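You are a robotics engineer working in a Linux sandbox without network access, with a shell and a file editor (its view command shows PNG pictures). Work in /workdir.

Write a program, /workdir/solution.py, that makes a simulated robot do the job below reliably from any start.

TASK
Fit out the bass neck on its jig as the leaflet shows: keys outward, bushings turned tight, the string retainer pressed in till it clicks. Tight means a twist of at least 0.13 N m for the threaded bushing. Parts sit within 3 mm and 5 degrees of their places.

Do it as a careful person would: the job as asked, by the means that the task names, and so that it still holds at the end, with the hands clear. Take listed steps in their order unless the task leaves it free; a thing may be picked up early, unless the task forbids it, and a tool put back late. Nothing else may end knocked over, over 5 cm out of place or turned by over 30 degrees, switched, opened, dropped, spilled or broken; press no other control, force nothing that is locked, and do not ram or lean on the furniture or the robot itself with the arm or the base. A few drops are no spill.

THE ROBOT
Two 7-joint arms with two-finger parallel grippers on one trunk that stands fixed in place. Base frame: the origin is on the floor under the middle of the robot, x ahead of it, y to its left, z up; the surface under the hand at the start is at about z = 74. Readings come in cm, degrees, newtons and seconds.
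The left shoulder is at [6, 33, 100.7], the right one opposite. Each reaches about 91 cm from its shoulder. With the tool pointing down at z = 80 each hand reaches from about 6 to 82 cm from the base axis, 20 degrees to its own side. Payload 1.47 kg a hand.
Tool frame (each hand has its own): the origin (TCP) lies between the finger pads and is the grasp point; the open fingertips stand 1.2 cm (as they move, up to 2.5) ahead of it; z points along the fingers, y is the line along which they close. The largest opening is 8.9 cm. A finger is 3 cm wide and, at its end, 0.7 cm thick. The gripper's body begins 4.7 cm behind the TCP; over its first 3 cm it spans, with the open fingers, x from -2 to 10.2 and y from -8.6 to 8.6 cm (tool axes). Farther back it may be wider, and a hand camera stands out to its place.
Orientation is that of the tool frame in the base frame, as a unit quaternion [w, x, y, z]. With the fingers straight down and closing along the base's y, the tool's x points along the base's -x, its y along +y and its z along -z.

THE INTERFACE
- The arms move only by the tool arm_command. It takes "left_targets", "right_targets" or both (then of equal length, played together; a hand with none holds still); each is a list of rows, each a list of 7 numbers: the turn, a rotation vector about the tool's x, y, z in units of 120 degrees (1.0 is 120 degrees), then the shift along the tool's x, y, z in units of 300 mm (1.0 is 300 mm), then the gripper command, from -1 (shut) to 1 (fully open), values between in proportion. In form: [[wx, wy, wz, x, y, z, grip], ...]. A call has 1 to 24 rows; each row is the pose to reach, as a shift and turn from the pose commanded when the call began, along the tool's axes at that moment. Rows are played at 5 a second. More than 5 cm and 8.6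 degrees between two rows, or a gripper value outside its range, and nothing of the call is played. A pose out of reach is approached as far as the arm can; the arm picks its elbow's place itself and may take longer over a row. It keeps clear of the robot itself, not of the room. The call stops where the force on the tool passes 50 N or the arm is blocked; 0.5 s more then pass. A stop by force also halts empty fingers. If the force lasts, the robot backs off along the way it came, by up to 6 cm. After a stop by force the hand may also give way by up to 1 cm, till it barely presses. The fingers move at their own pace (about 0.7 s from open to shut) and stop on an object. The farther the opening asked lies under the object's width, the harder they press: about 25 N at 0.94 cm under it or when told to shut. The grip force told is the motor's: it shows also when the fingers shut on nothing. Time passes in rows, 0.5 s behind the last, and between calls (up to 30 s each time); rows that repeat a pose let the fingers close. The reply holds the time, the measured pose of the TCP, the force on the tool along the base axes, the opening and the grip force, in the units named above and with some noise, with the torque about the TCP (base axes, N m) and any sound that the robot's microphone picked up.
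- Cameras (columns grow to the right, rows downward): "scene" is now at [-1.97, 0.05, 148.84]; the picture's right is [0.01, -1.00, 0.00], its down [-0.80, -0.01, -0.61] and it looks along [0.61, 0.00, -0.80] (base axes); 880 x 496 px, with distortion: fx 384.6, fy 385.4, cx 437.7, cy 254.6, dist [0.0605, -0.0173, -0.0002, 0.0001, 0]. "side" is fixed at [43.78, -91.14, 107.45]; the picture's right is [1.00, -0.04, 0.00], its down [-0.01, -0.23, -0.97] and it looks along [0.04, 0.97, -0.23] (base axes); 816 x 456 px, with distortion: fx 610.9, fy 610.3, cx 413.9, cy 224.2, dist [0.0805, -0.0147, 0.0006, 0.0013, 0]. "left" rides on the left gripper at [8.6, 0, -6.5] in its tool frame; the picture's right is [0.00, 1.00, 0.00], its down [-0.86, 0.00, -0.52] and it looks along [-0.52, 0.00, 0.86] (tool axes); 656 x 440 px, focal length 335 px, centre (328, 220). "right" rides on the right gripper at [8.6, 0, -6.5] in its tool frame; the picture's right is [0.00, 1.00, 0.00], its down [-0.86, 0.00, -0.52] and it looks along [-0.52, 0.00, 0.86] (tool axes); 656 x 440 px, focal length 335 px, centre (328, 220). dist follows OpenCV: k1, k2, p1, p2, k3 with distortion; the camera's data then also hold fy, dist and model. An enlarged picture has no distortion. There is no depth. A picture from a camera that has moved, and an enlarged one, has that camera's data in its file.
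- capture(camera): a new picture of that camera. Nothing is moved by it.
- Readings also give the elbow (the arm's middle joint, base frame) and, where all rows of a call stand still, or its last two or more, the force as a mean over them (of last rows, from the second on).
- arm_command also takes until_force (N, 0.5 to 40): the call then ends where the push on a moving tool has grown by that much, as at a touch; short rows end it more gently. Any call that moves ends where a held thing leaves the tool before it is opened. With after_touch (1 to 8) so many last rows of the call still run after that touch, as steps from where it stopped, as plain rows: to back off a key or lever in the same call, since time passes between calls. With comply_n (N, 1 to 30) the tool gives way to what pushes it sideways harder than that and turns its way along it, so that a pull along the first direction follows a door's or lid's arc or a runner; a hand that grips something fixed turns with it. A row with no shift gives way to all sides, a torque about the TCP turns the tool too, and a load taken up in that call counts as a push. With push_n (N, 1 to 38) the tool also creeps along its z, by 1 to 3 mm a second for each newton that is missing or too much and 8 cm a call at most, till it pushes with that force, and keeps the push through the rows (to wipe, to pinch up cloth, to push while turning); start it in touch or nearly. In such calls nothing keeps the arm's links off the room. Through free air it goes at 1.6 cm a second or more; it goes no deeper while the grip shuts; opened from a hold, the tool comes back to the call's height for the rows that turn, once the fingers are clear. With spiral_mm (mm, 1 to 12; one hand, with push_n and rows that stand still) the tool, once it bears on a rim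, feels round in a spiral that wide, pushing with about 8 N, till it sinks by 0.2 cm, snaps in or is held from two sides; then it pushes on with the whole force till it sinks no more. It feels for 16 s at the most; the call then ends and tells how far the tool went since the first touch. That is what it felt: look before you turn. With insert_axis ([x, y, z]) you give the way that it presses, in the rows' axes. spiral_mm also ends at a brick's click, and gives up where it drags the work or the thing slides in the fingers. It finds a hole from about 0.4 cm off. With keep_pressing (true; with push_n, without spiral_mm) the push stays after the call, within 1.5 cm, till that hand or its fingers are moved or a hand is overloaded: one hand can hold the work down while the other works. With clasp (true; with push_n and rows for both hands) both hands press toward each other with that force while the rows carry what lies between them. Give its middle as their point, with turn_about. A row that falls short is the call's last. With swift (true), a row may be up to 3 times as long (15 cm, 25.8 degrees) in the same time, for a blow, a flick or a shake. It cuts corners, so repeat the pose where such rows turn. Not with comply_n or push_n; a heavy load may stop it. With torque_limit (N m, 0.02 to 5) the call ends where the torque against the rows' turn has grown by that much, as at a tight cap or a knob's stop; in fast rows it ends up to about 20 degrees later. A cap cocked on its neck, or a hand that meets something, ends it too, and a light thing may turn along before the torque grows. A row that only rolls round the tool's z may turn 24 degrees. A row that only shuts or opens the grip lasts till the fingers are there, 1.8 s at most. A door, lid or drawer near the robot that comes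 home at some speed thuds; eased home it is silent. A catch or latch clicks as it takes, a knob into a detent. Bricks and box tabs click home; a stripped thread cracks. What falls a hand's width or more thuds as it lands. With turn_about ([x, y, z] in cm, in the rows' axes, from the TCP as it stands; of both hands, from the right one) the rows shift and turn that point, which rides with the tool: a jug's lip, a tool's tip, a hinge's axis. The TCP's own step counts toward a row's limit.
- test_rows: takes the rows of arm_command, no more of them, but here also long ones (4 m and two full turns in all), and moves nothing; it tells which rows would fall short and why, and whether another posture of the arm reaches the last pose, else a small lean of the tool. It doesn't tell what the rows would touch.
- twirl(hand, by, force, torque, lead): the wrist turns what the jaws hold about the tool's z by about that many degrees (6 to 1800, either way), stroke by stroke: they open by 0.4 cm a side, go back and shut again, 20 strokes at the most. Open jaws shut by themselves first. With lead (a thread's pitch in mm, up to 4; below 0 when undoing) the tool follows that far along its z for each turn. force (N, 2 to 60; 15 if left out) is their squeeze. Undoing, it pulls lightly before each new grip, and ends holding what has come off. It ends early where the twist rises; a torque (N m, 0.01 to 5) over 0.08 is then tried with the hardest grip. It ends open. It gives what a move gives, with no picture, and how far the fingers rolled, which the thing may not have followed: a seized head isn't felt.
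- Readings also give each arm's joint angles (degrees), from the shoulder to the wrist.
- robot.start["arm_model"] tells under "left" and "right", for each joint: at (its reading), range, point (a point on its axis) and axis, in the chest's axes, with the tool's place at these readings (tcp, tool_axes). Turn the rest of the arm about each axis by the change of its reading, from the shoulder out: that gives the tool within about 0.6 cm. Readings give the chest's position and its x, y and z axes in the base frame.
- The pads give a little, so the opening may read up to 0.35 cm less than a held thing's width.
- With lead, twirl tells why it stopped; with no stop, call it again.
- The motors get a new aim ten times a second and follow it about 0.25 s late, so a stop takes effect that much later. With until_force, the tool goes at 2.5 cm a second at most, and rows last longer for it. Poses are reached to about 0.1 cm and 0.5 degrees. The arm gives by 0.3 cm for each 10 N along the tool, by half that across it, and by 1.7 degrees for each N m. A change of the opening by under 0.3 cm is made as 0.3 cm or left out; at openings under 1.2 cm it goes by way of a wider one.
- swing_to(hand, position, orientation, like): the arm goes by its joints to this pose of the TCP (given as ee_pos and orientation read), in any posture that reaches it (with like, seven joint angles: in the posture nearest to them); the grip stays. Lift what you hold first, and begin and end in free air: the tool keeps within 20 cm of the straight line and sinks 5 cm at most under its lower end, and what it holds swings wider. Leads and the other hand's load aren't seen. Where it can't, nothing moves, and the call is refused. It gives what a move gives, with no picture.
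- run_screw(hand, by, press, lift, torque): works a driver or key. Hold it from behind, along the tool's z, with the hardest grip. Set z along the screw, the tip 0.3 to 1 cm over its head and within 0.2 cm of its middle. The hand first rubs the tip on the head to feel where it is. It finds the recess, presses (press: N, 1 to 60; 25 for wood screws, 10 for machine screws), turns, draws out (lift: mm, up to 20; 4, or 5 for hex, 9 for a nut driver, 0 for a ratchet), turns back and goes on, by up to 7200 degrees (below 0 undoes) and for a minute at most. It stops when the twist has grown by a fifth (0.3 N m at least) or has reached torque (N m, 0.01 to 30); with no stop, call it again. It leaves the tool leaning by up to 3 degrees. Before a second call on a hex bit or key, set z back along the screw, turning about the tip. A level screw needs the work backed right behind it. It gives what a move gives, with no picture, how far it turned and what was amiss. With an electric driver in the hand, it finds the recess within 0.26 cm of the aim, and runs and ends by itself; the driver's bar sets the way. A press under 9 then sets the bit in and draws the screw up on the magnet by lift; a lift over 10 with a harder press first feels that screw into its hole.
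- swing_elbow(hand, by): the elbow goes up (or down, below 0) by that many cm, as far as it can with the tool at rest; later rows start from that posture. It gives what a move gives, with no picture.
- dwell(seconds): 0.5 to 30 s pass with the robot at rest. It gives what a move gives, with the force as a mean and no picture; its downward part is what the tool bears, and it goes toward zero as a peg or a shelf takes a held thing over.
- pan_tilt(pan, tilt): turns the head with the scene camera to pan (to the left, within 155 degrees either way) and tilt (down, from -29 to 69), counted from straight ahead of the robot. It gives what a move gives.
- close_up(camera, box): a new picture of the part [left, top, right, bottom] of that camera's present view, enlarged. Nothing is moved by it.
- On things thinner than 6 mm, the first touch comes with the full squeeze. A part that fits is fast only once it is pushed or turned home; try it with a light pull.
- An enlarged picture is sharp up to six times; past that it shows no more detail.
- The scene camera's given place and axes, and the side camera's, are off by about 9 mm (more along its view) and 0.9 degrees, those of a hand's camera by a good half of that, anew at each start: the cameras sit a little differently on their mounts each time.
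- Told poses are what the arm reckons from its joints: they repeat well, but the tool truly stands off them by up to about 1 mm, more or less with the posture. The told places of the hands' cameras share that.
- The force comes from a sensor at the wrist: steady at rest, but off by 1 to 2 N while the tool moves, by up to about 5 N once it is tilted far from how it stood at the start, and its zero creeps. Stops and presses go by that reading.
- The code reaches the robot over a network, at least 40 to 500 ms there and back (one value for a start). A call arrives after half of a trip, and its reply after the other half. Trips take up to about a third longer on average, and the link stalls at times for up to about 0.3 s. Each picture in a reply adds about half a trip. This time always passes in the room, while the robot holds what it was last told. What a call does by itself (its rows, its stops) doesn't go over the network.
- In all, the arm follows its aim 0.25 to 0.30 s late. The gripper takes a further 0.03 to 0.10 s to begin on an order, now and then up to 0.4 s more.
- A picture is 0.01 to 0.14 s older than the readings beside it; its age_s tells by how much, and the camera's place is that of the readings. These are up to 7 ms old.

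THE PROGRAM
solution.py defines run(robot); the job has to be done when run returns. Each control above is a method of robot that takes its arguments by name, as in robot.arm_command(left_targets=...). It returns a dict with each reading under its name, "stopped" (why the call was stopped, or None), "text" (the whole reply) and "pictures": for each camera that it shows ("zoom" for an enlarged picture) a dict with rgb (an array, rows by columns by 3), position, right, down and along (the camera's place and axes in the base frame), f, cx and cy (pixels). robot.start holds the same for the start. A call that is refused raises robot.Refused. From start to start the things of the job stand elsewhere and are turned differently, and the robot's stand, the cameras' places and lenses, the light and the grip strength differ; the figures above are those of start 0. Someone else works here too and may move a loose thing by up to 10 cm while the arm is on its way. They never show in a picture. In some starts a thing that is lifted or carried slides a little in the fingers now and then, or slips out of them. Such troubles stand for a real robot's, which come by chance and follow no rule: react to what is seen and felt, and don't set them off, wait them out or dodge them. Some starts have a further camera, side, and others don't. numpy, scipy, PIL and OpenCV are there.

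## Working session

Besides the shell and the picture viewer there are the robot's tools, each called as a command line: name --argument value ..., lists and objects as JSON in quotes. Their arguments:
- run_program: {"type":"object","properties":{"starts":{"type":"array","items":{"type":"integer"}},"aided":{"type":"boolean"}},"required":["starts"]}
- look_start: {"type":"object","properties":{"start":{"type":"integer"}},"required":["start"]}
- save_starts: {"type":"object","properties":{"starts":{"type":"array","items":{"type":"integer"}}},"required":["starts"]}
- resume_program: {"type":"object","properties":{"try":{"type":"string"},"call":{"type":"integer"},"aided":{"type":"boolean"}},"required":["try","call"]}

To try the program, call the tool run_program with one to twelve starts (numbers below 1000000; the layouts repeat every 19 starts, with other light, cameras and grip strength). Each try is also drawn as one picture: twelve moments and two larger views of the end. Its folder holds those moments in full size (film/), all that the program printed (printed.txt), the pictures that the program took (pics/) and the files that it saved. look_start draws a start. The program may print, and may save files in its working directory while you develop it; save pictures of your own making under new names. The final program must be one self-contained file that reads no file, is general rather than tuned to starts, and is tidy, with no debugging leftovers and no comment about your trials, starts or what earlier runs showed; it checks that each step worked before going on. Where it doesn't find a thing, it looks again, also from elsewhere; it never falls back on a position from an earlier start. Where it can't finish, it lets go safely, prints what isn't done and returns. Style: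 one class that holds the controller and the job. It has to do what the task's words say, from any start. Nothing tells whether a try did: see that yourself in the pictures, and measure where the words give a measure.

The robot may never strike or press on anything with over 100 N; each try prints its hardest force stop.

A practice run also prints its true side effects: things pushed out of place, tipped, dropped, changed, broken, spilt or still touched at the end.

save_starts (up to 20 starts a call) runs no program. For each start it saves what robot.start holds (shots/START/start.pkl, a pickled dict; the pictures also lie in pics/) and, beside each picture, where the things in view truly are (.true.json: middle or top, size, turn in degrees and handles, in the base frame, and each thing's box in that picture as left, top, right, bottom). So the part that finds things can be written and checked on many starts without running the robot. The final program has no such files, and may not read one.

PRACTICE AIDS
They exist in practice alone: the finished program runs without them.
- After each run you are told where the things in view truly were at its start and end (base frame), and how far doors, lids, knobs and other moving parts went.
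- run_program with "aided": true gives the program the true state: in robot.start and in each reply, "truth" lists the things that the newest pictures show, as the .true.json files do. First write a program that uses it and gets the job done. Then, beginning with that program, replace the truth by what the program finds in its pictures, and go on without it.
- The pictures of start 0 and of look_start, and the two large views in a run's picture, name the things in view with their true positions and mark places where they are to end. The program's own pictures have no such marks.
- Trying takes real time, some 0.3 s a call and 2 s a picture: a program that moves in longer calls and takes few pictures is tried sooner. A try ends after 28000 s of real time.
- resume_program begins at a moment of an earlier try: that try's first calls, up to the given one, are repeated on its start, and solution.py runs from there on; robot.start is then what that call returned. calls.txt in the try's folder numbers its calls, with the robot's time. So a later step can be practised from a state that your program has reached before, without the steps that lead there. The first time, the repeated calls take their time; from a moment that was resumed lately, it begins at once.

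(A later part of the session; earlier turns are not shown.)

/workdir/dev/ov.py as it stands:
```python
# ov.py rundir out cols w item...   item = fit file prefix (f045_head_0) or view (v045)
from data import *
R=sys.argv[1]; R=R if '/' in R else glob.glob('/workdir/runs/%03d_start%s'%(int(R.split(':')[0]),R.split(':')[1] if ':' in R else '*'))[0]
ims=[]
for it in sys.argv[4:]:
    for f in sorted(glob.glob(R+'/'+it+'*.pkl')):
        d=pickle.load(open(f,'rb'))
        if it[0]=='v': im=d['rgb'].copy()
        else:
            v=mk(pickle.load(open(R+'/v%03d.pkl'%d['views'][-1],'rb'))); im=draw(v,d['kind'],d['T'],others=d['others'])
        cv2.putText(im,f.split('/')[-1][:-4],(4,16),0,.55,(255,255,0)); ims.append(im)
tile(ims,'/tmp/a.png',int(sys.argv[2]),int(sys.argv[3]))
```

```bash
cd /workdir && for s in 2 4 1 3; do echo "--- $s"; ./lg 14:$s "== fit_neck" 170 | sed '/-> press/q' | grep -v "move<press\|grip<press"; done
```

```text
--- 2
== fit_neck () call 94
 fit take neck [98] sup 0.61 [ 70.66 -12.06 74. ] yaw 99.7 d [-0.05 -0.22 0 0. 0 0.72]
 fit take neck [98] sup 0.61 [ 70.64 -12.07 74. ] yaw 99.6 d [0 0.02 0 0. 0 -0.09]
#99 185s move<take l n=2 {'uf': 5} [67.6 5.64 76.49] yaw 99.8 tilt 0.3 w 6.84 F [0.0, 0.2, 0.3] 
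#100 186s grip<take l n=2 [67.65 5.69 76.5 ] yaw 99.8 tilt 0.2 w 4.80 F [-1.5, -0.5, 0.9] 
#101 188s move<take l n=3 [67.65 5.71 77.69] yaw 99.8 tilt 0.2 w 4.80 F [0.0, 0.1, -3.6] 
 fit sight_held neck [102] sup 0.83 [ 70.68 -11.93 75.17] yaw 99.8 d [-0.1 -0.01 0 0. 0 -0.12]
 fit sight_held neck [102] sup 1.00 [ 70.72 -11.99 75.27] yaw 99.9 d [-0.04 -0.04 -0.1 0 0.12 -0.17]
#103 191s move<carry l n=13 [46.25 8.04 83.42] yaw 99.8 tilt 0.0 w 4.80 F [-0.3, 0.0, -3.5] 
#104 197s move<carry l n=24 [46.27 8.11 83.49] yaw -104.4 tilt 0.3 w 4.80 F [-0.3, 0.0, -3.7] 
#105 198s move<carry l n=4 [46.23 8.12 83.54] yaw -90.2 tilt 0.0 w 4.80 F [-0.2, 0.1, -3.4] 
#106 200s move<carry l n=5 [51.22 8.06 83.53] yaw -90.2 tilt 0.0 w 4.80 F [-0.5, 0.0, -3.4] 
 fit sight_held neck [107] sup 0.68 [51.16 26.13 81.13] yaw -89.8 d [ 0.1 -0.11 0 0. 0 -0.31]
 fit sight_held neck [107] sup 0.96 [51.32 25.99 80.64] yaw -90.2 d [-0.03 0.05 0.49 0.07 -1.49 0.15]
#108 202s move<lower l n=2 [51.19 8.04 83.22] yaw -90.2 tilt 1.4 w 4.80 F [-0.3, 0.1, -3.6] 
#109 205s move<lower l n=20 {'uf': 4} [51.21 8.09 80.91] yaw -90.2 tilt 1.3 w 4.80 F [-0.4, -0.1, -2.7] r12 TOUCH
 -> lower 1.816
#110 206s grip<release l n=2 [51.21 8.09 80.91] yaw -90.2 tilt 1.3 w 5.76 F [-0.3, 0.1, 0.0] 
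#116 220s press l n=24 {'uf': 10} [51.31 25.98 80.75] yaw 179.8 tilt 0.4 w 0.00 F [-0.3, -0.4, 1.1] r21 TOUCH
 -> press 0.29
--- 4
== fit_neck () call 98
 fit take neck [103] sup 1.00 [78.86 16.08 74. ] yaw -95.4 d [ 0.01 -0.04 0 0. 0 0.6 ]
 fit take neck [103] sup 1.00 [78.86 16.08 74. ] yaw -95.4 d [0 0 0. 0 0. -0.]
#104 218s move<take r n=3 {'uf': 5} [76.84 -5.01 76.89] yaw -95.5 tilt 30.0 w 6.80 F [-0.4, -0.4, -0.1] 
#105 219s grip<take r n=2 [76.86 -5.03 76.89] yaw -95.6 tilt 29.9 w 4.89 F [-2.6, -0.8, 2.7] 
#106 221s move<take r n=3 [76.83 -4.98 78.04] yaw -95.4 tilt 29.9 w 4.89 F [-0.6, -0.4, -3.9] 
 fit sight_held neck [107] sup 0.57 [78.72 16.2 75.25] yaw -95.1 d [ 0.16 -0.19 0 0 0 -0.62]
 fit sight_held neck [107] sup 0.99 [78.92 16.06 74.32] yaw -95.6 d [-0.41 0.03 0.75 -0.03 -2.3 -0.03]
#108 224s move<carry r n=11 [ 61.13 -10.29 83.89] yaw -89.5 tilt 32.1 w 4.89 F [-0.4, -0.2, -3.7] 
 fit sight_held neck [109] sup 0.58 [60.99 11.07 81.03] yaw -89.7 d [ 0.11 -0.01 0 0 0 0.06]
 fit sight_held neck [109] sup 0.98 [60.99 10.93 80.1 ] yaw -89.6 d [-0.49 -0.01 0.71 0.78 -2.06 0.49]
#110 226s move<lower r n=2 [ 61.19 -10.35 83.81] yaw -90.0 tilt 34.1 w 4.89 F [-0.3, -0.7, -3.7] 
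#111 228s move<lower r n=20 {'uf': 4} [ 61.17 -10.38 81.4 ] yaw -90.0 tilt 34.4 w 4.89 F [-0.5, -0.7, -3.0] r12 TOUCH
 -> lower 1.854
#112 230s grip<release r n=2 [ 61.22 -10.27 81.38] yaw -90.0 tilt 34.4 w 5.91 F [-0.3, -0.5, -0.4] 
#119 243s press l n=24 {'uf': 10} [61.65 10.81 82.54] yaw 179.8 tilt 1.0 w 0.00 F [-0.2, 0.5, 1.7] r2 TOUCH
 -> press 2.08
--- 1
== fit_neck () call 196
 fit take neck [201] sup 0.85 [80.63 14.38 74. ] yaw -97.6 d [-0.18 -0.04 0 0. 0 1.37]
 fit take neck [201] sup 1.00 [80.62 14.39 74. ] yaw -97.5 d [ 0 -0.01 0 0. 0 0.13]
#202 478s move<take r n=3 {'uf': 5} [77.94 -6.54 76.86] yaw -97.4 tilt 30.3 w 6.81 F [0.3, -0.2, -0.2] 
#203 480s grip<take r n=2 [77.93 -6.55 76.85] yaw -97.4 tilt 30.2 w 4.89 F [0.7, 0.1, -0.2] 
#204 481s move<take r n=3 [77.92 -6.56 78.06] yaw -97.5 tilt 30.0 w 4.89 F [0.0, 0.0, -3.5] 
 fit sight_held neck [205] sup 0.90 [80.71 14.34 75.18] yaw -97.7 d [-0.05 0.03 0 0 0 0.25]
 fit sight_held neck [205] sup 0.98 [80.68 14.32 74.81] yaw -97.7 d [-0.26 0 0.31 0.01 -1.2 0.29]
#206 485s move<carry r n=12 [ 61.43 -10.06 83.9 ] yaw -89.6 tilt 31.0 w 4.89 F [0.4, -0.2, -3.8] 
 fit sight_held neck [207] sup 0.82 [61.26 11.07 81.02] yaw -89.7 d [ 0.02 -0.03 0 0 0 -0.18]
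 fit sight_held neck [207] sup 0.98 [61.32 11.01 80.52] yaw -89.8 d [-0.29 0.02 0.4 -0.23 -1.24 -0.24]
#208 487s move<lower r n=2 [ 61.35 -10.08 83.57] yaw -89.6 tilt 32.4 w 4.89 F [0.2, 0.1, -3.8] 
#209 492s move<lower r n=20 {'uf': 4} [ 61.45 -10.12 79.48] yaw -89.6 tilt 32.6 w 4.89 F [0.3, 0.2, -3.0] r20 TOUCH
 -> lower 0.097
#210 493s grip<release r n=2 [ 61.46 -10.12 79.49] yaw -89.6 tilt 32.6 w 5.91 F [0.2, -0.1, 0.0] 
#217 510s press l n=24 {'uf': 10} [61.32 11.04 80.39] yaw -179.8 tilt 0.1 w 0.00 F [-3.5, 1.1, 7.2] 
 -> press -0.07
--- 3
== fit_neck () call 95
 fit take neck [100] sup 0.96 [73.06 8.35 74. ] yaw -86.1 d [-0.1 -0.06 0 0. 0 0.94]
 fit take neck [100] sup 0.96 [73.06 8.35 74. ] yaw -86.1 d [ 0 0 0 0. 0 0.]
#101 202s move<take r n=3 {'uf': 5} [ 74.34 -10.22 76.85] yaw -86.1 tilt 15.0 w 6.80 F [0.5, 0.2, 0.2] 
#102 203s grip<take r n=2 [ 74.32 -10.24 76.83] yaw -86.1 tilt 14.9 w 4.81 F [0.0, 0.1, 0.3] 
#103 206s move<take r n=6 [75.5 -9.59 78.01] yaw -86.0 tilt 14.9 w 4.81 F [0.7, 0.0, -3.4] 
 fit sight_held neck [104] sup 0.93 [74.23 8.96 75.21] yaw -86.1 d [ 0.01 -0.01 0 0 0. -0.01]
 fit sight_held neck [104] sup 0.95 [74.32 8.93 75.06] yaw -86.4 d [-0.06 0.08 0.14 0.03 -0.29 0.29]
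#105 209s move<carry r n=10 [61.39 -7.56 83.87] yaw -89.8 tilt 15.0 w 4.81 F [0.9, 0.7, -3.2] 
 fit sight_held neck [106] sup 0.44 [61.5 11.04 81.12] yaw -90.6 d [ 0.01 0.02 0 0 0 0.3 ]
 fit sight_held neck [106] sup 0.99 [61.61 10.89 80.19] yaw -90.6 d [-0.38 0.12 0.86 -0.08 -1.22 0.26]
#107 211s move<lower r n=2 [61.35 -7.53 84.07] yaw -89.8 tilt 16.0 w 4.81 F [0.6, 0.1, -3.5] 
#108 216s move<lower r n=20 {'uf': 4} [61.26 -7.47 80.15] yaw -89.9 tilt 16.1 w 4.81 F [0.1, 0.1, -2.6] r19 TOUCH
 -> lower 0.213
#109 217s grip<release r n=2 [61.34 -7.57 80.13] yaw -89.9 tilt 16.2 w 5.75 F [0.4, 0.4, 0.2] 
#116 235s press l n=24 {'uf': 10} [61.33 11.04 80.42] yaw -179.9 tilt 0.2 w 0.00 F [-3.3, 1.3, 7.3] 
 -> press -0.04
```

```bash
cd /workdir/dev && python3 ov.py 14:2 2 640 f102_neck_1 f107_neck_1 && cp /tmp/a.png /tmp/b1.png && python3 ov.py 14:4 2 640 f107_neck_1 f109_neck_1 && python3 -c "
import cv2,numpy as np
cv2.imwrite('/tmp/a.png',np.vstack([cv2.imread('/tmp/b1.png'),cv2.imread('/tmp/a.png')]))"
```

```text
(no output)
```

View /tmp/a.png

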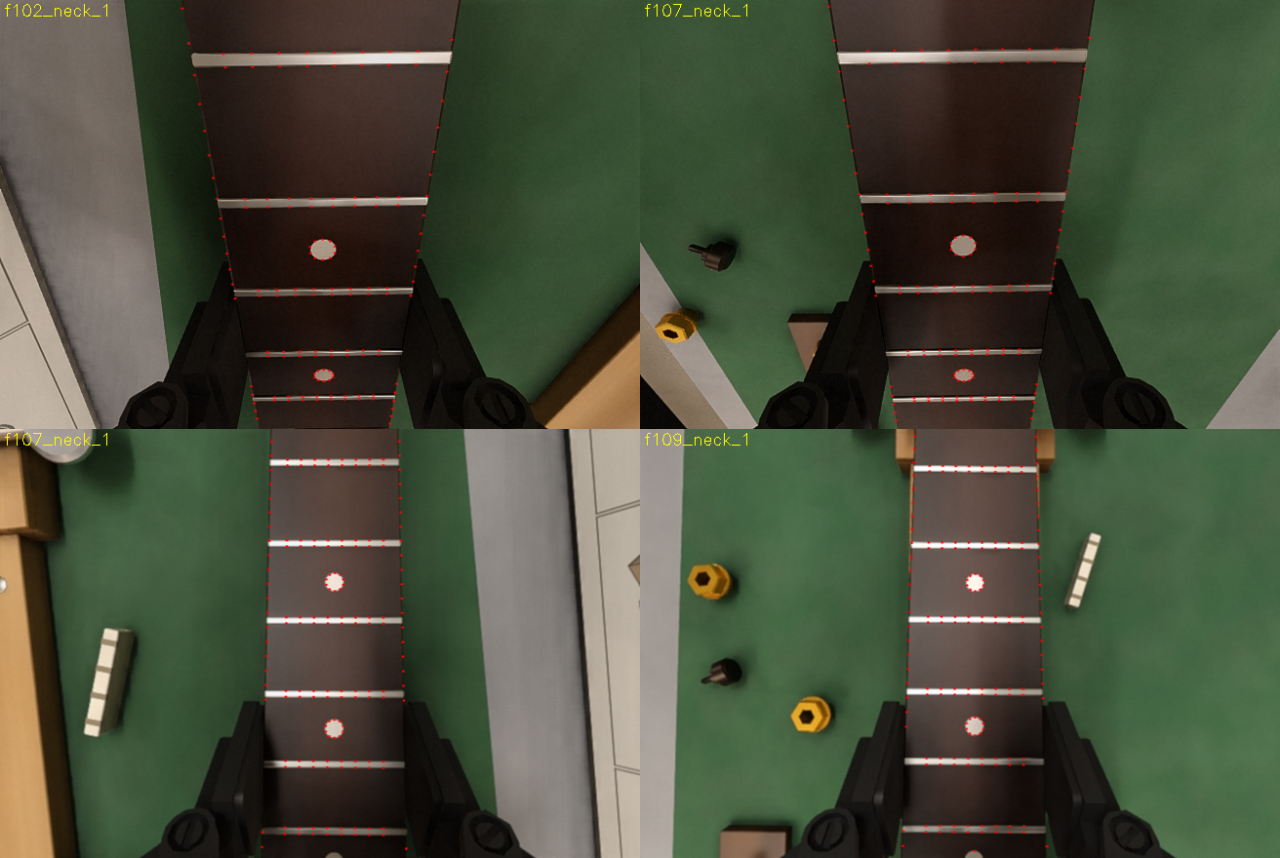

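```bash
cd /workdir && grep -h "^#10[1345689] " runs/014_start2/log.txt | sed 's/q \[.*\] M/M/' | cut -c1-170; grep -h "^#10[4-8] \|^#11[01] " runs/014_start4/log.txt | sed 's/q \[.*\] M/M/'| cut -c1-170; grep -h "^#10[1-8] " runs/014_start3/log.txt | sed 's/q \[.*\] M/M/'| cut -c1-170; ls runs/014_start2/film; ls runs/014_start2/v1[12]*
```

```text
#101 188s move<take arm_c l n=3  [67.65  5.71 77.69] yaw 99.8 tilt 0.2 w 4.80 F [0.0, 0.1, -3.6] M [-0.02, 0.0, -0.01] 
#103 191s move<carry arm_c l n=13  [46.25  8.04 83.42] yaw 99.8 tilt 0.0 w 4.80 F [-0.3, 0.0, -3.5] M [0.0, -0.04, 0.0] 
#104 197s move<carry arm_c l n=24  [46.27  8.11 83.49] yaw -104.4 tilt 0.3 w 4.80 F [-0.3, 0.0, -3.7] M [0.02, -0.05, -0.01] 
#105 198s move<carry arm_c l n=4  [46.23  8.12 83.54] yaw -90.2 tilt 0.0 w 4.80 F [-0.2, 0.1, -3.4] M [0.01, -0.03, -0.01] 
#106 200s move<carry arm_c l n=5  [51.22  8.06 83.53] yaw -90.2 tilt 0.0 w 4.80 F [-0.5, 0.0, -3.4] M [0.03, -0.08, 0.0] 
#108 202s move<lower arm_c l n=2  [51.19  8.04 83.22] yaw -90.2 tilt 1.4 w 4.80 F [-0.3, 0.1, -3.6] M [0.0, -0.04, 0.0] 
#109 205s move<lower arm_c l n=20 {'until_force': 4} [51.21  8.09 80.91] yaw -90.2 tilt 1.3 w 4.80 F [-0.4, -0.1, -2.7] M [0.0, -0.04, 0.02] stopped in row 12 (left hand)
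#104 218s move<take arm_c r n=3 {'until_force': 5} [76.84 -5.01 76.89] yaw -95.5 tilt 30.0 w 6.80 F [-0.4, -0.4, -0.1] M [0.07, -0.03, -0.05] 
#105 219s grip<take arm_c r n=2  [76.86 -5.03 76.89] yaw -95.6 tilt 29.9 w 4.89 F [-2.6, -0.8, 2.7] M [0.0, -0.09, 0.03] 
#106 221s move<take arm_c r n=3  [76.83 -4.98 78.04] yaw -95.4 tilt 29.9 w 4.89 F [-0.6, -0.4, -3.9] M [0.01, -0.05, -0.05] 
#108 224s move<carry arm_c r n=11  [ 61.13 -10.29  83.89] yaw -89.5 tilt 32.1 w 4.89 F [-0.4, -0.2, -3.7] M [-0.04, -0.03, -0.05] 
#110 226s move<lower arm_c r n=2  [ 61.19 -10.35  83.81] yaw -90.0 tilt 34.1 w 4.89 F [-0.3, -0.7, -3.7] M [0.02, -0.01, -0.06] 
#111 228s move<lower arm_c r n=20 {'until_force': 4} [ 61.17 -10.38  81.4 ] yaw -90.0 tilt 34.4 w 4.89 F [-0.5, -0.7, -3.0] M [0.18, -0.04, -0.06] stopped in row 12 (righ
#101 202s move<take arm_c r n=3 {'until_force': 5} [ 74.34 -10.22  76.85] yaw -86.1 tilt 15.0 w 6.80 F [0.5, 0.2, 0.2] M [0.01, 0.08, 0.04] 
#102 203s grip<take arm_c r n=2  [ 74.32 -10.24  76.83] yaw -86.1 tilt 14.9 w 4.81 F [0.0, 0.1, 0.3] M [-0.1, 0.16, -0.02] 
#103 206s move<take arm_c r n=6  [75.5  -9.59 78.01] yaw -86.0 tilt 14.9 w 4.81 F [0.7, 0.0, -3.4] M [0.02, 0.1, 0.04] 
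#105 209s move<carry arm_c r n=10  [61.39 -7.56 83.87] yaw -89.8 tilt 15.0 w 4.81 F [0.9, 0.7, -3.2] M [-0.04, 0.09, 0.01] 
#107 211s move<lower arm_c r n=2  [61.35 -7.53 84.07] yaw -89.8 tilt 16.0 w 4.81 F [0.6, 0.1, -3.5] M [0.01, 0.08, 0.04] 
#108 216s move<lower arm_c r n=20 {'until_force': 4} [61.26 -7.47 80.15] yaw -89.9 tilt 16.1 w 4.81 F [0.1, 0.1, -2.6] M [0.05, 0.09, 0.12] stopped in row 19 (right hand)
00_0s.png
01_19s.png
02_42s.png
03_76s.png
04_101s.png
05_123s.png
06_162s.png
07_197s.png
08_258s.png
09_311s.png
10_403s.png
11_497s.png
runs/014_start2/v122.pkl
runs/014_start2/v124.pkl
runs/014_start2/v126.pkl
runs/014_start2/v129.pkl
```

```bash
cd /workdir/dev && python3 ov.py 14:2 2 640 v122 v124 && cp /tmp/a.png /tmp/b1.png && python3 ov.py 14:4 2 640 v125 v127 && python3 -c "
import cv2,numpy as np
cv2.imwrite('/tmp/a.png',np.vstack([cv2.imread('/tmp/b1.png'),cv2.imread('/tmp/a.png')]))"
```

```text
(no output)
```

View /tmp/a.png

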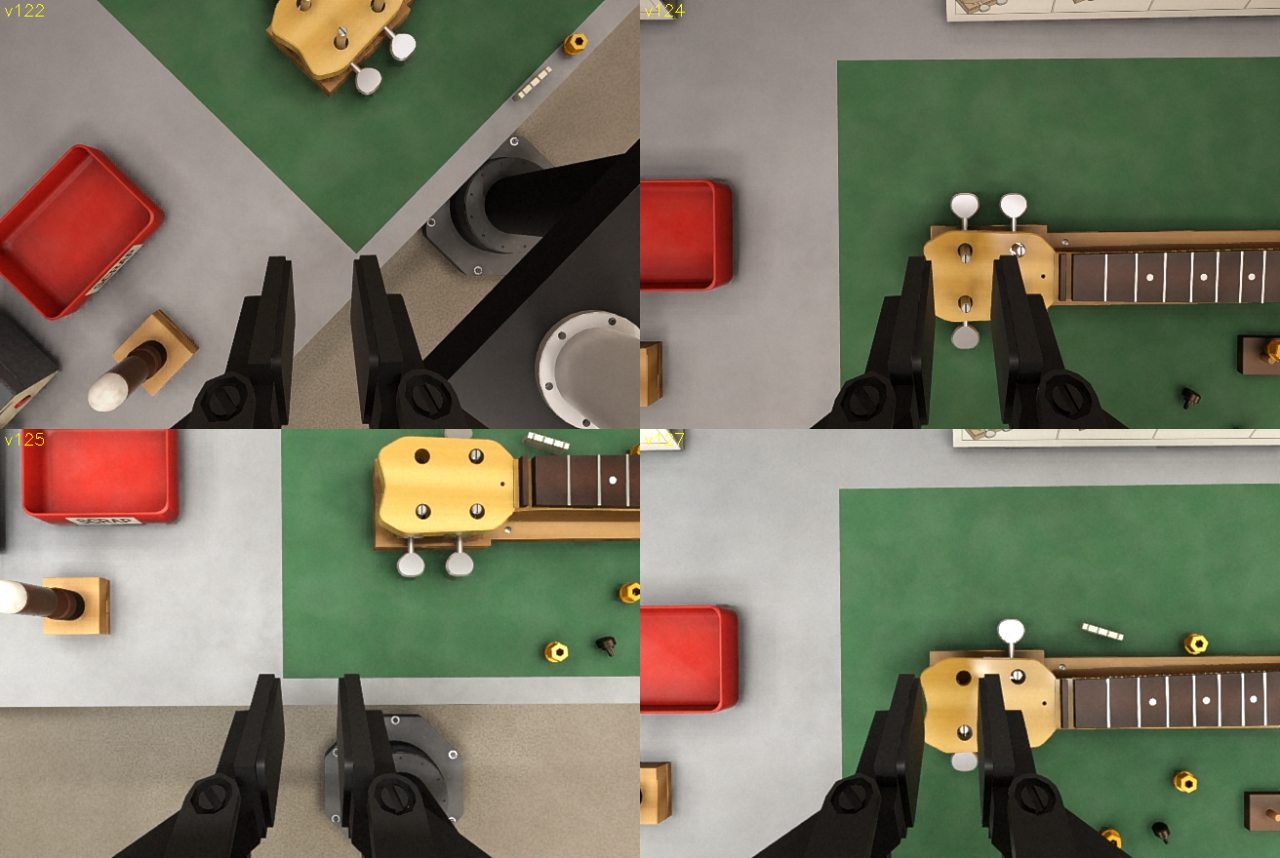

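```bash
cd /workdir && ./lg 14:1 "== fit_bushing" 150 | grep  "^==\|->\|^bush\|^nut\|^reta\|sight_held\|left the\|twirl\|heard\|fit_bushing\|hand_over" | sed 's/{.by.*lead.: 0.9}//' | cut -c1-150; 
```

```text
== fit_bushing (-2.5, -2.5) call 218
 fit sight_held bushing [229] sup 0.99 [58.81 13.42 81.02] yaw 29.3 d [ 0.03 0.05 0 0. 0 0.47]
 fit sight_held bushing [229] sup 0.98 [58.68 13.42 80.89] yaw 29.2 d [-0.09 0.05 0.13 -0.25 -0.42 0.52]
 -> lower 0.671
#233 538s move<fit_bushing l n=2 [58.81 13.48 81.38] yaw -179.3 tilt 0.3 w 2.73 F [-0.5, -0.2, -0.5] 
#234 598s fit_bushing<attempt twirl l n=0  [58.68 13.5 81.16] yaw -30.3 tilt 0.3 w 2.64 F [-0.4,
#235 675s fit_bushing<attempt twirl l n=0  [58.79 13.51 81.02] yaw 43.8 tilt 0.4 w 2.64 F [-0.1,
 fit fit_bushing bushing [236] sup 0.81 [58.7 13.51 77.2 ] yaw 72.3 d [ 0.05 0.11 -0.02 0 0. -1.52]
== fit_bushing (-2.5, 2.5) call 236
 fit sight_held bushing [247] sup 0.97 [63.74 13.53 80.98] yaw 90.3 d [0 0.05 0 0 0 -0.37]
 fit sight_held bushing [247] sup 0.97 [63.72 13.57 80.92] yaw 90.3 d [-0.06 0.04 0.06 0.1 0.01 -0.37]
 -> lower 0.581
#251 707s move<fit_bushing l n=2 [63.71 13.52 81.31] yaw 119.5 tilt 0.1 w 2.73 F [-0.3, -0.3, 0.7] 
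#252 767s fit_bushing<attempt twirl l n=0  [63.72 13.52 81.13] yaw -20.3 tilt 0.8 w 2.64 F [0.0,
#253 836s fit_bushing<attempt twirl l n=0  [63.71 13.51 81.06] yaw -20.7 tilt 0.8 w 2.64 F [-0.2
#254 862s fit_bushing<attempt twirl l n=0  [63.76 13.51 80.92] yaw 163.3 tilt 0.4 w 2.64 F [0.0,
 fit fit_bushing bushing [255] sup 0.96 [63.74 13.46 77.21] yaw -168.0 d [-0.02 0.09 -0.01 0 0. -1.25]
== fit_bushing (2.5, -2.5) call 255
 fit sight_held bushing [266] sup 0.98 [ 54.43 -28.2 75.17] yaw 3.4 d [-0.08 -0.06 0 0 0 -0.23]
 fit sight_held bushing [266] sup 0.98 [ 54.44 -28.21 75.15] yaw 3.3 d [-0.11 -0.07 0.02 0.27 -0.12 -0.16]
 -> lower -0.009
 fit sight_held bushing [282] sup 0.95 [58.7 8.49 80.95] yaw 29.7 d [0.08 0.05 0 0. 0 0.31]
 fit sight_held bushing [282] sup 0.95 [58.71 8.52 80.91] yaw 29.6 d [0.05 0.04 0.04 0.02 0.44 0.39]
 -> lower 0.611
#286 926s move<fit_bushing l n=2 [58.73 8.46 81.32] yaw 61.1 tilt 0.3 w 2.73 F [0.1, 0.3, 1.1] 
#287 986s fit_bushing<attempt twirl l n=0  [58.83 8.52 81.13] yaw -29.4 tilt 0.1 w 2.64 F [0.7, 
#288 1054s fit_bushing<attempt twirl l n=0  [58.69 8.54 80.82] yaw -29.7 tilt 0.7 w 2.64 F [0.4,
#289 1077s fit_bushing<attempt twirl l n=0  [58.79 8.44 80.86] yaw 103.1 tilt 0.8 w 2.64 F [0.5,
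 fit fit_bushing bushing [290] sup 0.97 [58.73 8.53 77.21] yaw 132.1 d [ 0 -0.03 -0.01 0 0. -0.98]
== fit_bushing (2.5, 2.5) call 290
 fit sight_held bushing [301] sup 0.98 [ 67.65 -28.51 75.21] yaw 3.4 d [-0.05 -0.06 0 0. 0 -0.09]
 fit sight_held bushing [301] sup 0.98 [ 67.6 -28.48 75.18] yaw 3.3 d [-0.1 -0.07 0.03 0.2 -0.98 -0.02]
 -> lower -0.009
 fit sight_held bushing [317] sup 0.98 [63.79 8.45 80.95] yaw 89.8 d [-0.04 0.04 0 0. 0 0.02]
 fit sight_held bushing [317] sup 0.75 [63.82 8.39 81.09] yaw 89.8 d [ 0.03 0.05 -0.13 -0.16 -5.14 0.06]
 -> lower 2.751
 fit sight_held bushing [320] sup 0.97 [63.94 8.47 79.97] yaw 89.7 d [0 0 0 0. 0 0.08]
 fit sight_held bushing [320] sup 0.97 [63.93 8.48 79.97] yaw 89.7 d [-0.01 0 0 0.05 -0.41 0.08]
 -> lower 2.601
 fit sight_held bushing [323] sup 0.97 [63.82 8.53 79.82] yaw 90.1 d [0 0 0 0 0 0.07]
 fit sight_held bushing [323] sup 0.97 [63.8 8.54 79.82] yaw 90.1 d [-0.02 0 0. -0.04 -0.72 0.05]
 -> lower 0.541
#327 1147s move<fit_bushing l n=2 [63.82 8.53 81.25] yaw 120.3 tilt 0.1 w 2.73 F [0.6, 0.0, 0.9] 
#328 1207s fit_bushing<attempt twirl l n=0  [63.78 8.52 81.01] yaw -20.4 tilt 0.7 w 2.64 F [0.9,
#329 1274s fit_bushing<attempt twirl l n=0  [63.78 8.56 80.84] yaw -20.9 tilt 1.1 w 2.64 F [0.9,
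#330 1296s fit_bushing<attempt twirl l n=0  [63.73 8.59 80.84] yaw 163.9 tilt 0.7 w 2.64 F [0.8,
 fit fit_bushing bushing [331] sup 0.91 [63.75 8.48 77.24] yaw -166.9 d [ 0.06 0.03 0.02 0 0. -0.7 ]
== fit_nut () call 331
 fit sight_held nut [342] sup 0.91 [ 68.77 -13.7 75.22] yaw -2.4 d [ 0.04 -0.06 0 0 0 -0.07]
 fit sight_held nut [342] sup 0.91 [ 68.76 -13.61 75.13] yaw -2.1 d [-0.06 -0.05 0.09 -0.36 -0.62 -0.4 ]
 -> lower 0.052
 fit sight_held nut [358] sup 0.95 [61.26 3.74 79.68] yaw 90.0 d [-0.02 0.05 0 0. 0 -0.18]
 fit sight_held nut [358] sup 0.89 [61.32 3.77 79.74] yaw 89.4 d [ 0.04 0.02 -0.06 0.68 0.18 0.42]
 -> lower 0.012
 -> press -0.04
== fit_retainer () call 366
#378 1392s swing<hand_over<fit_retainer swing r n=0 [51.33 -3.03 89.68] yaw 90.0 tilt 44.9 w 0.39 F [0.5, 0.2, -0.7] 
#379 1393s grip<hand_over l n=2 [ 31.98 45.01 101.98] yaw 120.3 tilt 0.2 w 3.39 F [1.1, -0.1, 0.3] 
#380 1397s swing<hand_over<fit_retainer swing l n=0 [54.3 6.59 96.5 ] yaw -89.8 tilt 45.1 w 3.39 F [3.9, 0.9, 0.2] 
#382 1399s move<hand_over l n=3 [51.31 3.51 93.47] yaw -90.5 tilt 45.0 w 3.39 F [4.2, 1.2, -0.2] 
 fit hand_over retainer [381, 383] sup 0.96 [51.28 -0.05 90.07] yaw 89.6 d [-0.14 0.05 0.03 0.68 -0.57 0.13]
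#384 1402s move<hand_over l n=2 {'uf': 4} [51.3 1.68 91.78] yaw -90.0 tilt 45.0 w 3.39 F [3.9, 1.5, 0.0] 
#385 1404s grip<hand_over l n=2 [51.29 1.69 91.78] yaw -90.1 tilt 45.1 w 1.59 F [3.6, 1.5, 0.2] 
#387 1406s move<hand_over r n=3 [51.29 -7.3 94. ] yaw 89.9 tilt 44.9 w 2.40 F [0.1, 0.1, -0.5] 
 fit sight_held retainer [389] sup 0.83 [51.34 -0.08 90.09] yaw 89.7 d [-0.03 0.05 0 0. 0 0.01]
 fit sight_held retainer [389] sup 0.83 [51.34 0.01 90.1 ] yaw 91.2 d [ 0.03 0.05 -0.07 -0.23 0.09 -1.98]
 fit sight_held retainer [392] sup 0.96 [61.19 6.11 80.32] yaw 0.5 d [ 0 0 0 0 0 -0.18]
 fit sight_held retainer [392] sup 1.00 [61.2 6.11 80.33] yaw 2.5 d [ 0.01 0 -0.01 -0.17 0.14 -2.2 ]
 -> lower 0.119
 {'heard': 'snap'}
 -> press 0.02
```

```bash
cd /workdir && ./lg 14:3 "== fit_retainer" 150 | grep -v "things\|fit inspect\|grip<" | cut -c1-130 | head -70
```

```text
== fit_retainer () call 259
 fit take retainer [266, 269] sup 0.71 [ 43.44 -24.64 74.8 ] yaw 3.9 d [ 0 0.08 0.04 0.12 0 0 ]
 fit take retainer [269] sup 0.92 [ 43.43 -24.65 74.8 ] yaw 4.1 d [ 0 0 -0.01 -0.15 0 0. ]
#270 1122s move<take l n=3 {'uf': 5} [ 41.12 -24.84 76.73] yaw 4.0 tilt 0.0 w 1.60 F [0.3, -0.8, 0.2] 
#272 1126s move<take l n=3 [ 41.12 -24.86 77.93] yaw 4.0 tilt 0.1 w 0.40 F [0.6, -0.6, 0.0] 
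 fit sight_held retainer [273] sup 0.00 [ 43.42 -24.69 75.96] yaw 4.1 d [ 0.04 0.01 0 0 0 -0.07]
 fit sight_held retainer [273] sup 0.00 [ 43.44 -24.68 75.95] yaw 4.3 d [ 0.03 0.02 0.02 0 -0.14 -0.31]
retainer: the retainer has slipped in the fingers
#274 1128s move<carry l n=4 [ 41.1 -24.84 77.92] yaw 4.0 tilt 0.1 w 0.40 F [0.7, -0.9, 0.2] 
#275 1129s move<lower l n=2 [ 41.1 -24.85 77.44] yaw 4.0 tilt 0.1 w 0.40 F [0.5, -0.6, 0.2] 
#276 1131s move<lower l n=6 {'uf': 4} [ 41.15 -24.93 76.76] yaw 4.1 tilt 0.2 w 0.40 F [0.5, -0.5, 0.5] r6 TOUCH
 -> lower -0.004
== survey () call 280
== fit_retainer () call 291
 fit take retainer [296, 299] sup 0.66 [ 43.43 -24.94 74.8 ] yaw 4.3 d [ 0 0.08 -0.01 -0.03 0 0. ]
 fit take retainer [299] sup 0.95 [ 43.41 -24.94 74.8 ] yaw 4.4 d [ 0 0. -0.02 -0.11 0 0. ]
#300 1207s move<take l n=3 {'uf': 5} [ 40.99 -25.13 76.77] yaw 4.2 tilt 0.1 w 1.60 F [0.4, -0.7, 0.1] 
#302 1210s move<take l n=3 [ 41.01 -25.11 77.99] yaw 4.2 tilt 0.1 w 0.40 F [0.7, -0.7, -0.3] 
 fit sight_held retainer [303] sup 0.00 [ 43.4 -24.92 76.02] yaw 4.3 d [-0.04 0.01 0 0. 0 -0.05]
 fit sight_held retainer [303] sup 0.00 [ 43.37 -24.92 76.07] yaw 4.5 d [-0.01 0.01 -0.05 0 -0.52 -0.21]
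retainer: the retainer has slipped in the fingers
#304 1212s move<carry l n=4 [ 41.09 -25.08 78. ] yaw 4.8 tilt 0.0 w 0.36 F [0.5, -0.9, -0.1] 
#305 1214s move<lower l n=2 [ 41.08 -25.12 77.4 ] yaw 4.8 tilt 0.0 w 0.36 F [0.8, -0.7, 0.1] 
#306 1216s move<lower l n=6 {'uf': 4} [ 41.07 -25.11 76.78] yaw 4.8 tilt 0.1 w 0.36 F [0.9, -0.8, 0.4] r5 TOUCH
 -> lower 0.016
== survey () call 310
== fit_retainer () call 321
 fit take retainer [326, 329] sup 0.68 [ 43.51 -24.88 74.8 ] yaw 4.7 d [ 0 0.1 -0.05 0.16 0 0 ]
 fit take retainer [329] sup 0.96 [ 43.51 -24.88 74.8 ] yaw 5.0 d [ 0 0. 0 -0.25 0 0. ]
#330 1288s move<take l n=3 {'uf': 5} [ 41.17 -25.19 76.79] yaw 4.9 tilt 0.2 w 1.60 F [0.6, -0.7, 0.0] 
#332 1290s move<take l n=3 [ 41.23 -25.13 77.98] yaw 4.9 tilt 0.2 w 0.40 F [0.7, -0.9, -0.4] 
 fit sight_held retainer [333] sup 1.00 [ 43.55 -24.92 76. ] yaw 4.9 d [ 0.01 0.02 0 0 0 -0.08]
 fit sight_held retainer [333] sup 0.00 [ 43.55 -24.92 76.02] yaw 5.1 d [ 0.02 0.01 -0.02 0 -0.48 -0.27]
#334 1295s move<carry l n=16 [46.36 0.63 77.95] yaw 89.8 tilt 0.1 w 0.36 F [0.4, -0.4, -0.3] 
#335 1297s move<lower l n=2 [46.27 0.64 77.36] yaw 89.7 tilt 0.3 w 0.36 F [0.5, -0.6, -0.2] 
#336 1298s move<lower l n=5 {'uf': 4} [46.27 0.62 76.76] yaw 90.2 tilt 0.3 w 0.36 F [0.7, -0.7, 0.0] r4 TOUCH
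 -> lower -0.022
 fit take retainer [341, 344] sup 0.79 [46.18 3.04 74.8 ] yaw 90.2 d [ 0 -0.03 0 0.12 0 0 ]
 fit take retainer [344] sup 0.96 [46.18 3.04 74.8 ] yaw 90.4 d [ 0 -0.01 0.01 -0.21 0 0. ]
#345 1317s move<take r n=3 {'uf': 5} [46.16 0.66 76.76] yaw 90.3 tilt 0.3 w 1.64 F [-0.4, -0.1, 1.0] 
#347 1320s move<take r n=3 [46.17 0.64 77.96] yaw 90.3 tilt 0.3 w 0.40 F [-0.4, -0.5, 0.7] 
#349 1324s swing<hand_over<fit_retainer swing r n=0 [51.32 -3.06 89.79] yaw 89.7 tilt 45.0 w 0.36 F [-0.4, 0.8, 0.8] 
#351 1330s swing<hand_over<fit_retainer swing l n=0 [54.38 6.58 96.67] yaw -89.9 tilt 45.1 w 3.40 F [0.3, -0.8, -0.1] 
#353 1332s move<hand_over l n=3 [51.26 3.46 93.47] yaw -89.9 tilt 45.0 w 3.40 F [0.2, -0.9, 0.0] 
 fit hand_over retainer [352, 354] sup 0.93 [51.37 -0.01 90.05] yaw 90.3 d [ 0 -0.04 -0.01 -0.02 -0.42 0.76]
#355 1335s move<hand_over l n=2 {'uf': 4} [51.36 1.66 91.7 ] yaw -90.3 tilt 45.0 w 3.40 F [0.3, -0.8, -0.1] 
#358 1339s move<hand_over r n=3 [51.3 -7.29 93.93] yaw 89.8 tilt 44.9 w 2.39 F [-0.2, 0.7, 0.7] 
 fit sight_held retainer [360] sup 0.85 [51.36 -0.04 90.07] yaw 90.2 d [-0.03 0.01 0 0 0 0.06]
 fit sight_held retainer [360] sup 0.87 [51.36 0.1 90.08] yaw 90.6 d [ 0.06 0.01 -0.11 0.04 0.14 -0.56]
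#361 1346s swing<fit_retainer swing l n=0 [61.46 6.1 88.04] yaw 179.9 tilt 0.5 w 1.55 F [0.3, -0.9, -0.2] 
#362 1348s move<fit_retainer l n=3 [61.29 6.09 82.67] yaw -180.0 tilt 0.5 w 1.55 F [0.4, -0.8, -0.2] 
 fit sight_held retainer [363] sup 0.98 [61.21 6.07 80.31] yaw 0.6 d [-0.01 0 0 0 0 0.04]
 fit sight_held retainer [363] sup 0.98 [61.32 6.07 80.43] yaw 0.3 d [ 0.1 0 -0.12 0.04 0.14 0.29]
 fit insert neck [363] sup 0.92 [61.29 11.02 76.6 ] yaw -89.7 d [-0.03 -0.02 0 0. 0 0.24]
#364 1350s move<lower l n=2 [61.35 6.05 82.29] yaw -179.5 tilt 0.5 w 1.55 F [0.6, -0.5, -0.1] 
#365 1352s move<lower l n=8 {'uf': 4} [61.32 6.1 81.66] yaw -179.5 tilt 0.5 w 1.55 F [0.3, -0.6, 0.1] r5 TOUCH
 -> lower 0.587
 fit sight_held retainer [366] sup 0.90 [61.24 6.08 79.3 ] yaw 1.1 d [0 0 0 0 0 0.03]
 fit sight_held retainer [366] sup 0.97 [61.27 6.08 79.34] yaw 1.5 d [ 0.03 0 -0.04 -0.58 -2.87 -0.42]
 fit insert neck [366] sup 0.75 [61.25 10.96 76.6 ] yaw -89.5 d [ 0.03 -0.06 0 0. 0 0.46]
#367 1354s move<lower l n=2 [61.38 6.07 82.34] yaw -179.5 tilt 0.5 w 1.55 F [0.1, -0.8, 0.0] 
#368 1356s move<lower l n=8 {'uf': 4} [61.33 6.1 81.7 ] yaw -179.5 tilt 0.5 w 1.55 F [0.5, -0.8, -0.2] r5 TOUCH
 -> lower 0.627
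 fit sight_held retainer [369] sup 0.88 [61.25 6.08 79.34] yaw 1.1 d [0 0 0 0 0 -0.]
 fit sight_held retainer [369] sup 0.99 [61.27 6.08 79.37] yaw 1.2 d [ 0.02 0 -0.03 -0.55 -3.31 -0.12]
 fit insert neck [369] sup 0.77 [61.23 10.95 76.6 ] yaw -89.4 d [ 0.03 -0.08 0 0. 0 0.51]
#370 1357s move<lower l n=2 [61.18 6.02 82.3 ] yaw -179.4 tilt 3.3 w 1.55 F [0.7, -0.6, -0.1] 
#371 1359s move<lower l n=8 {'uf': 4} [61.22 6.05 81.83] yaw -179.4 tilt 3.3 w 1.55 F [0.0, -0.5, 0.0] r5 TOUCH
 -> lower 0.787
 fit sight_held retainer [372] sup 0.93 [61.31 6.06 79.5 ] yaw 1.3 d [ 0 0 0 0 0 -0.1]
```

```bash
cd /workdir && ./lg 14:3 "^#371" 150 | grep -v "things\|fit inspect\|grip<" | grep  "^==\|->\|^reta\|heard\|uf" | cut -c1-130 | head -70; ./lg 14:3 "== fit_bushing" 150 | grep  "^==\|->\|heard" | tr '\n' ' '; grep -h twirl runs/014_start3/log.txt | cut -c1-30,105-400 | head -8
```

```text
#371 1359s move<lower l n=8 {'uf': 4} [61.22 6.05 81.83] yaw -179.4 tilt 3.3 w 1.55 F [0.0, -0.5, 0.0] r5 TOUCH
 -> lower 0.787
#374 1363s move<lower l n=8 {'uf': 4} [61.34 6.07 81.88] yaw -179.5 tilt 3.3 w 1.55 F [0.6, -0.7, 0.1] r5 TOUCH
 -> lower 0.837
#377 1367s move<lower l n=8 {'uf': 4} [61.25 5.99 81.82] yaw -179.5 tilt 2.7 w 1.55 F [-0.2, -0.5, -0.1] r4 TOUCH
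 -> lower 0.776
#380 1370s move<lower l n=8 {'uf': 4} [61.16 6.03 81.74] yaw -180.0 tilt 3.1 w 1.55 F [0.2, -0.8, 0.0] r5 TOUCH
 -> lower 0.696
#383 1374s move<lower l n=8 {'uf': 4} [61.19 6.03 81.72] yaw -179.5 tilt 3.0 w 1.55 F [0.0, -0.6, 0.0] r5 TOUCH
 -> lower 0.676
#386 1378s move<lower l n=8 {'uf': 4} [61.2 6.06 81.77] yaw -179.4 tilt 3.2 w 1.55 F [0.4, -0.6, 0.1] r5 TOUCH
 -> lower 0.726
#389 1382s move<lower l n=8 {'uf': 4} [61.25 6.13 81.82] yaw -180.0 tilt 3.2 w 1.55 F [0.5, -1.0, 0.0] r4 TOUCH
 -> lower 0.776
#392 1385s move<lower l n=8 {'uf': 4} [61.39 6.09 81.88] yaw -180.0 tilt 3.2 w 1.55 F [0.4, -0.8, 0.4] r4 TOUCH
 -> lower 0.836
#395 1389s move<lower l n=8 {'uf': 4} [61.41 6.07 81.89] yaw -180.0 tilt 2.5 w 1.55 F [0.4, -0.8, 0.4] r4 TOUCH
 -> lower 0.846
#398 1392s move<lower l n=8 {'uf': 4} [61.36 5.99 81.88] yaw 179.6 tilt 3.2 w 1.55 F [0.1, -0.9, 0.2] r4 TOUCH
 -> lower 0.836
#401 1396s move<lower l n=8 {'uf': 4} [61.23 5.99 81.74] yaw -179.8 tilt 2.6 w 1.55 F [0.3, -0.6, -0.2] r5 TOUCH
 -> lower 0.696
#404 1400s move<lower l n=8 {'uf': 4} [61.19 5.99 81.73] yaw -179.8 tilt 3.0 w 1.55 F [0.2, -0.6, -0.2] r5 TOUCH
 -> lower 0.686
#407 1404s move<lower l n=8 {'uf': 4} [61.12 6. 81.75] yaw -179.8 tilt 3.1 w 1.55 F [0.3, -0.8, 0.0] r5 TOUCH
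 -> lower 0.706
#410 1408s move<lower l n=8 {'uf': 4} [61.16 6.04 81.25] yaw -179.3 tilt 3.0 w 1.55 F [0.5, -0.8, 0.6] r7 TOUCH
 -> lower 0.206
#415 1420s press l n=24 {'uf': 32} [61.41 5.93 81.58] yaw 179.9 tilt 0.3 w 0.00 F [-5.0, 1.8, 17.5] 
 {'heard': 'snap'}
 -> press 0.02
== fit_bushing (-2.5, -2.5) call 117  -> lower 0.521 == fit_bushing (-2.5, 2.5) call 136  -> lower 2.592  -> lower 2.722  -> lower 2.582  -> lower 0.531 == fit_bushing (2.5, -2.5) call 164  -> lower -0.029  -> lower 0.546 == fit_bushing (2.5, 2.5) call 199  -> lower 0.011  -> lower 2.581  -> lower 2.521  -> lower 0.501 == fit_nut () call 240  -> lower 0.103  -> press -0.01 == fit_retainer () call 259  -> lower -0.004 == survey () call 280 == fit_retainer () call 291  -> lower 0.016 == survey () call 310 == fit_retainer () call 321  -> lower -0.022  -> lower 0.587  -> lower 0.627  -> lower 0.787  -> lower 0.837  -> lower 0.776  -> lower 0.696  -> lower 0.676  -> lower 0.726  -> lower 0.776  -> lower 0.836  -> lower 0.846  -> lower 0.836  -> lower 0.696  -> lower 0.686  -> lower 0.706  -> lower 0.206  {'heard': 'snap'}  -> press 0.02 #133 325s fit_bushing<attempt 13.45 81.05] yaw -29.7 tilt 1.1 w 2.65 F [-0.1, -0.2, 0.2] q [-12, 35, 38, 105, -29, 50, -170] M [0.02, -0.02, -0.03] 
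#134 394s fit_bushing<attempt 13.45 80.98] yaw -30.5 tilt 0.7 w 2.65 F [-0.2, -0.2, 0.1] q [-16, 36, 41, 105, -30, 50, -170] M [0.02, -0.03, -0.04] 
#135 416s fit_bushing<attempt 13.54 80.96] yaw 40.2 tilt 0.8 w 2.65 F [-0.1, -0.2, 0.6] q [-5, 32, 28, 106, -20, 47, -106] M [0.03, 0.0, -0.02] the twist at the wrist rose to the torque asked for
#161 520s fit_bushing<attempt 13.46 81.07] yaw -20.6 tilt 0.8 w 2.65 F [0.3, -0.4, 0.1] q [-7, 42, 32, 91, -27, 55, -166] M [0.04, 0.06, -0.03] 
#162 588s fit_bushing<attempt 13.51 80.91] yaw -21.2 tilt 0.7 w 2.65 F [0.0, -0.4, 0.3] q [-11, 44, 38, 91, -30, 56, -165] M [0.05, 0.02, -0.03] 
#163 609s fit_bushing<attempt 13.55 80.91] yaw 163.4 tilt 0.9 w 2.65 F [-0.1, -0.2, 0.2] q [15, 37, 4, 92, -2, 50, 3] M [0.03, -0.01, -0.04] the twist at the wrist rose to the torque asked for
#196 734s fit_bushing<attempt  8.47 81.09] yaw -30.1 tilt 0.2 w 2.65 F [0.2, -0.5, 0.1] q [-8, 39, 39, 99, -30, 53, -167] M [0.07, 0.04, -0.04] 
#197 803s fit_bushing<attempt  8.43 80.77] yaw -30.3 tilt 1.1 w 2.65 F [0.1, -0.6, 0.3] q [-8, 40, 41, 99, -33, 54, -164] M [0.08, 0.04, -0.03] 
```

```bash
cd /workdir/dev && python3 ov.py 14:3 3 430 f363_retainer_0 f366_retainer_0 f366_neck f273_retainer_0 && cp /tmp/a.png /tmp/b1.png && python3 ov.py 14:1 3 430 f048_head_1 f317_bushing_0 f320_bushing_0 && python3 -c "
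import cv2,numpy as np
cv2.imwrite('/tmp/a.png',np.vstack([cv2.imread('/tmp/b1.png'),cv2.imread('/tmp/a.png')]))"
```

```text
(no output)
```

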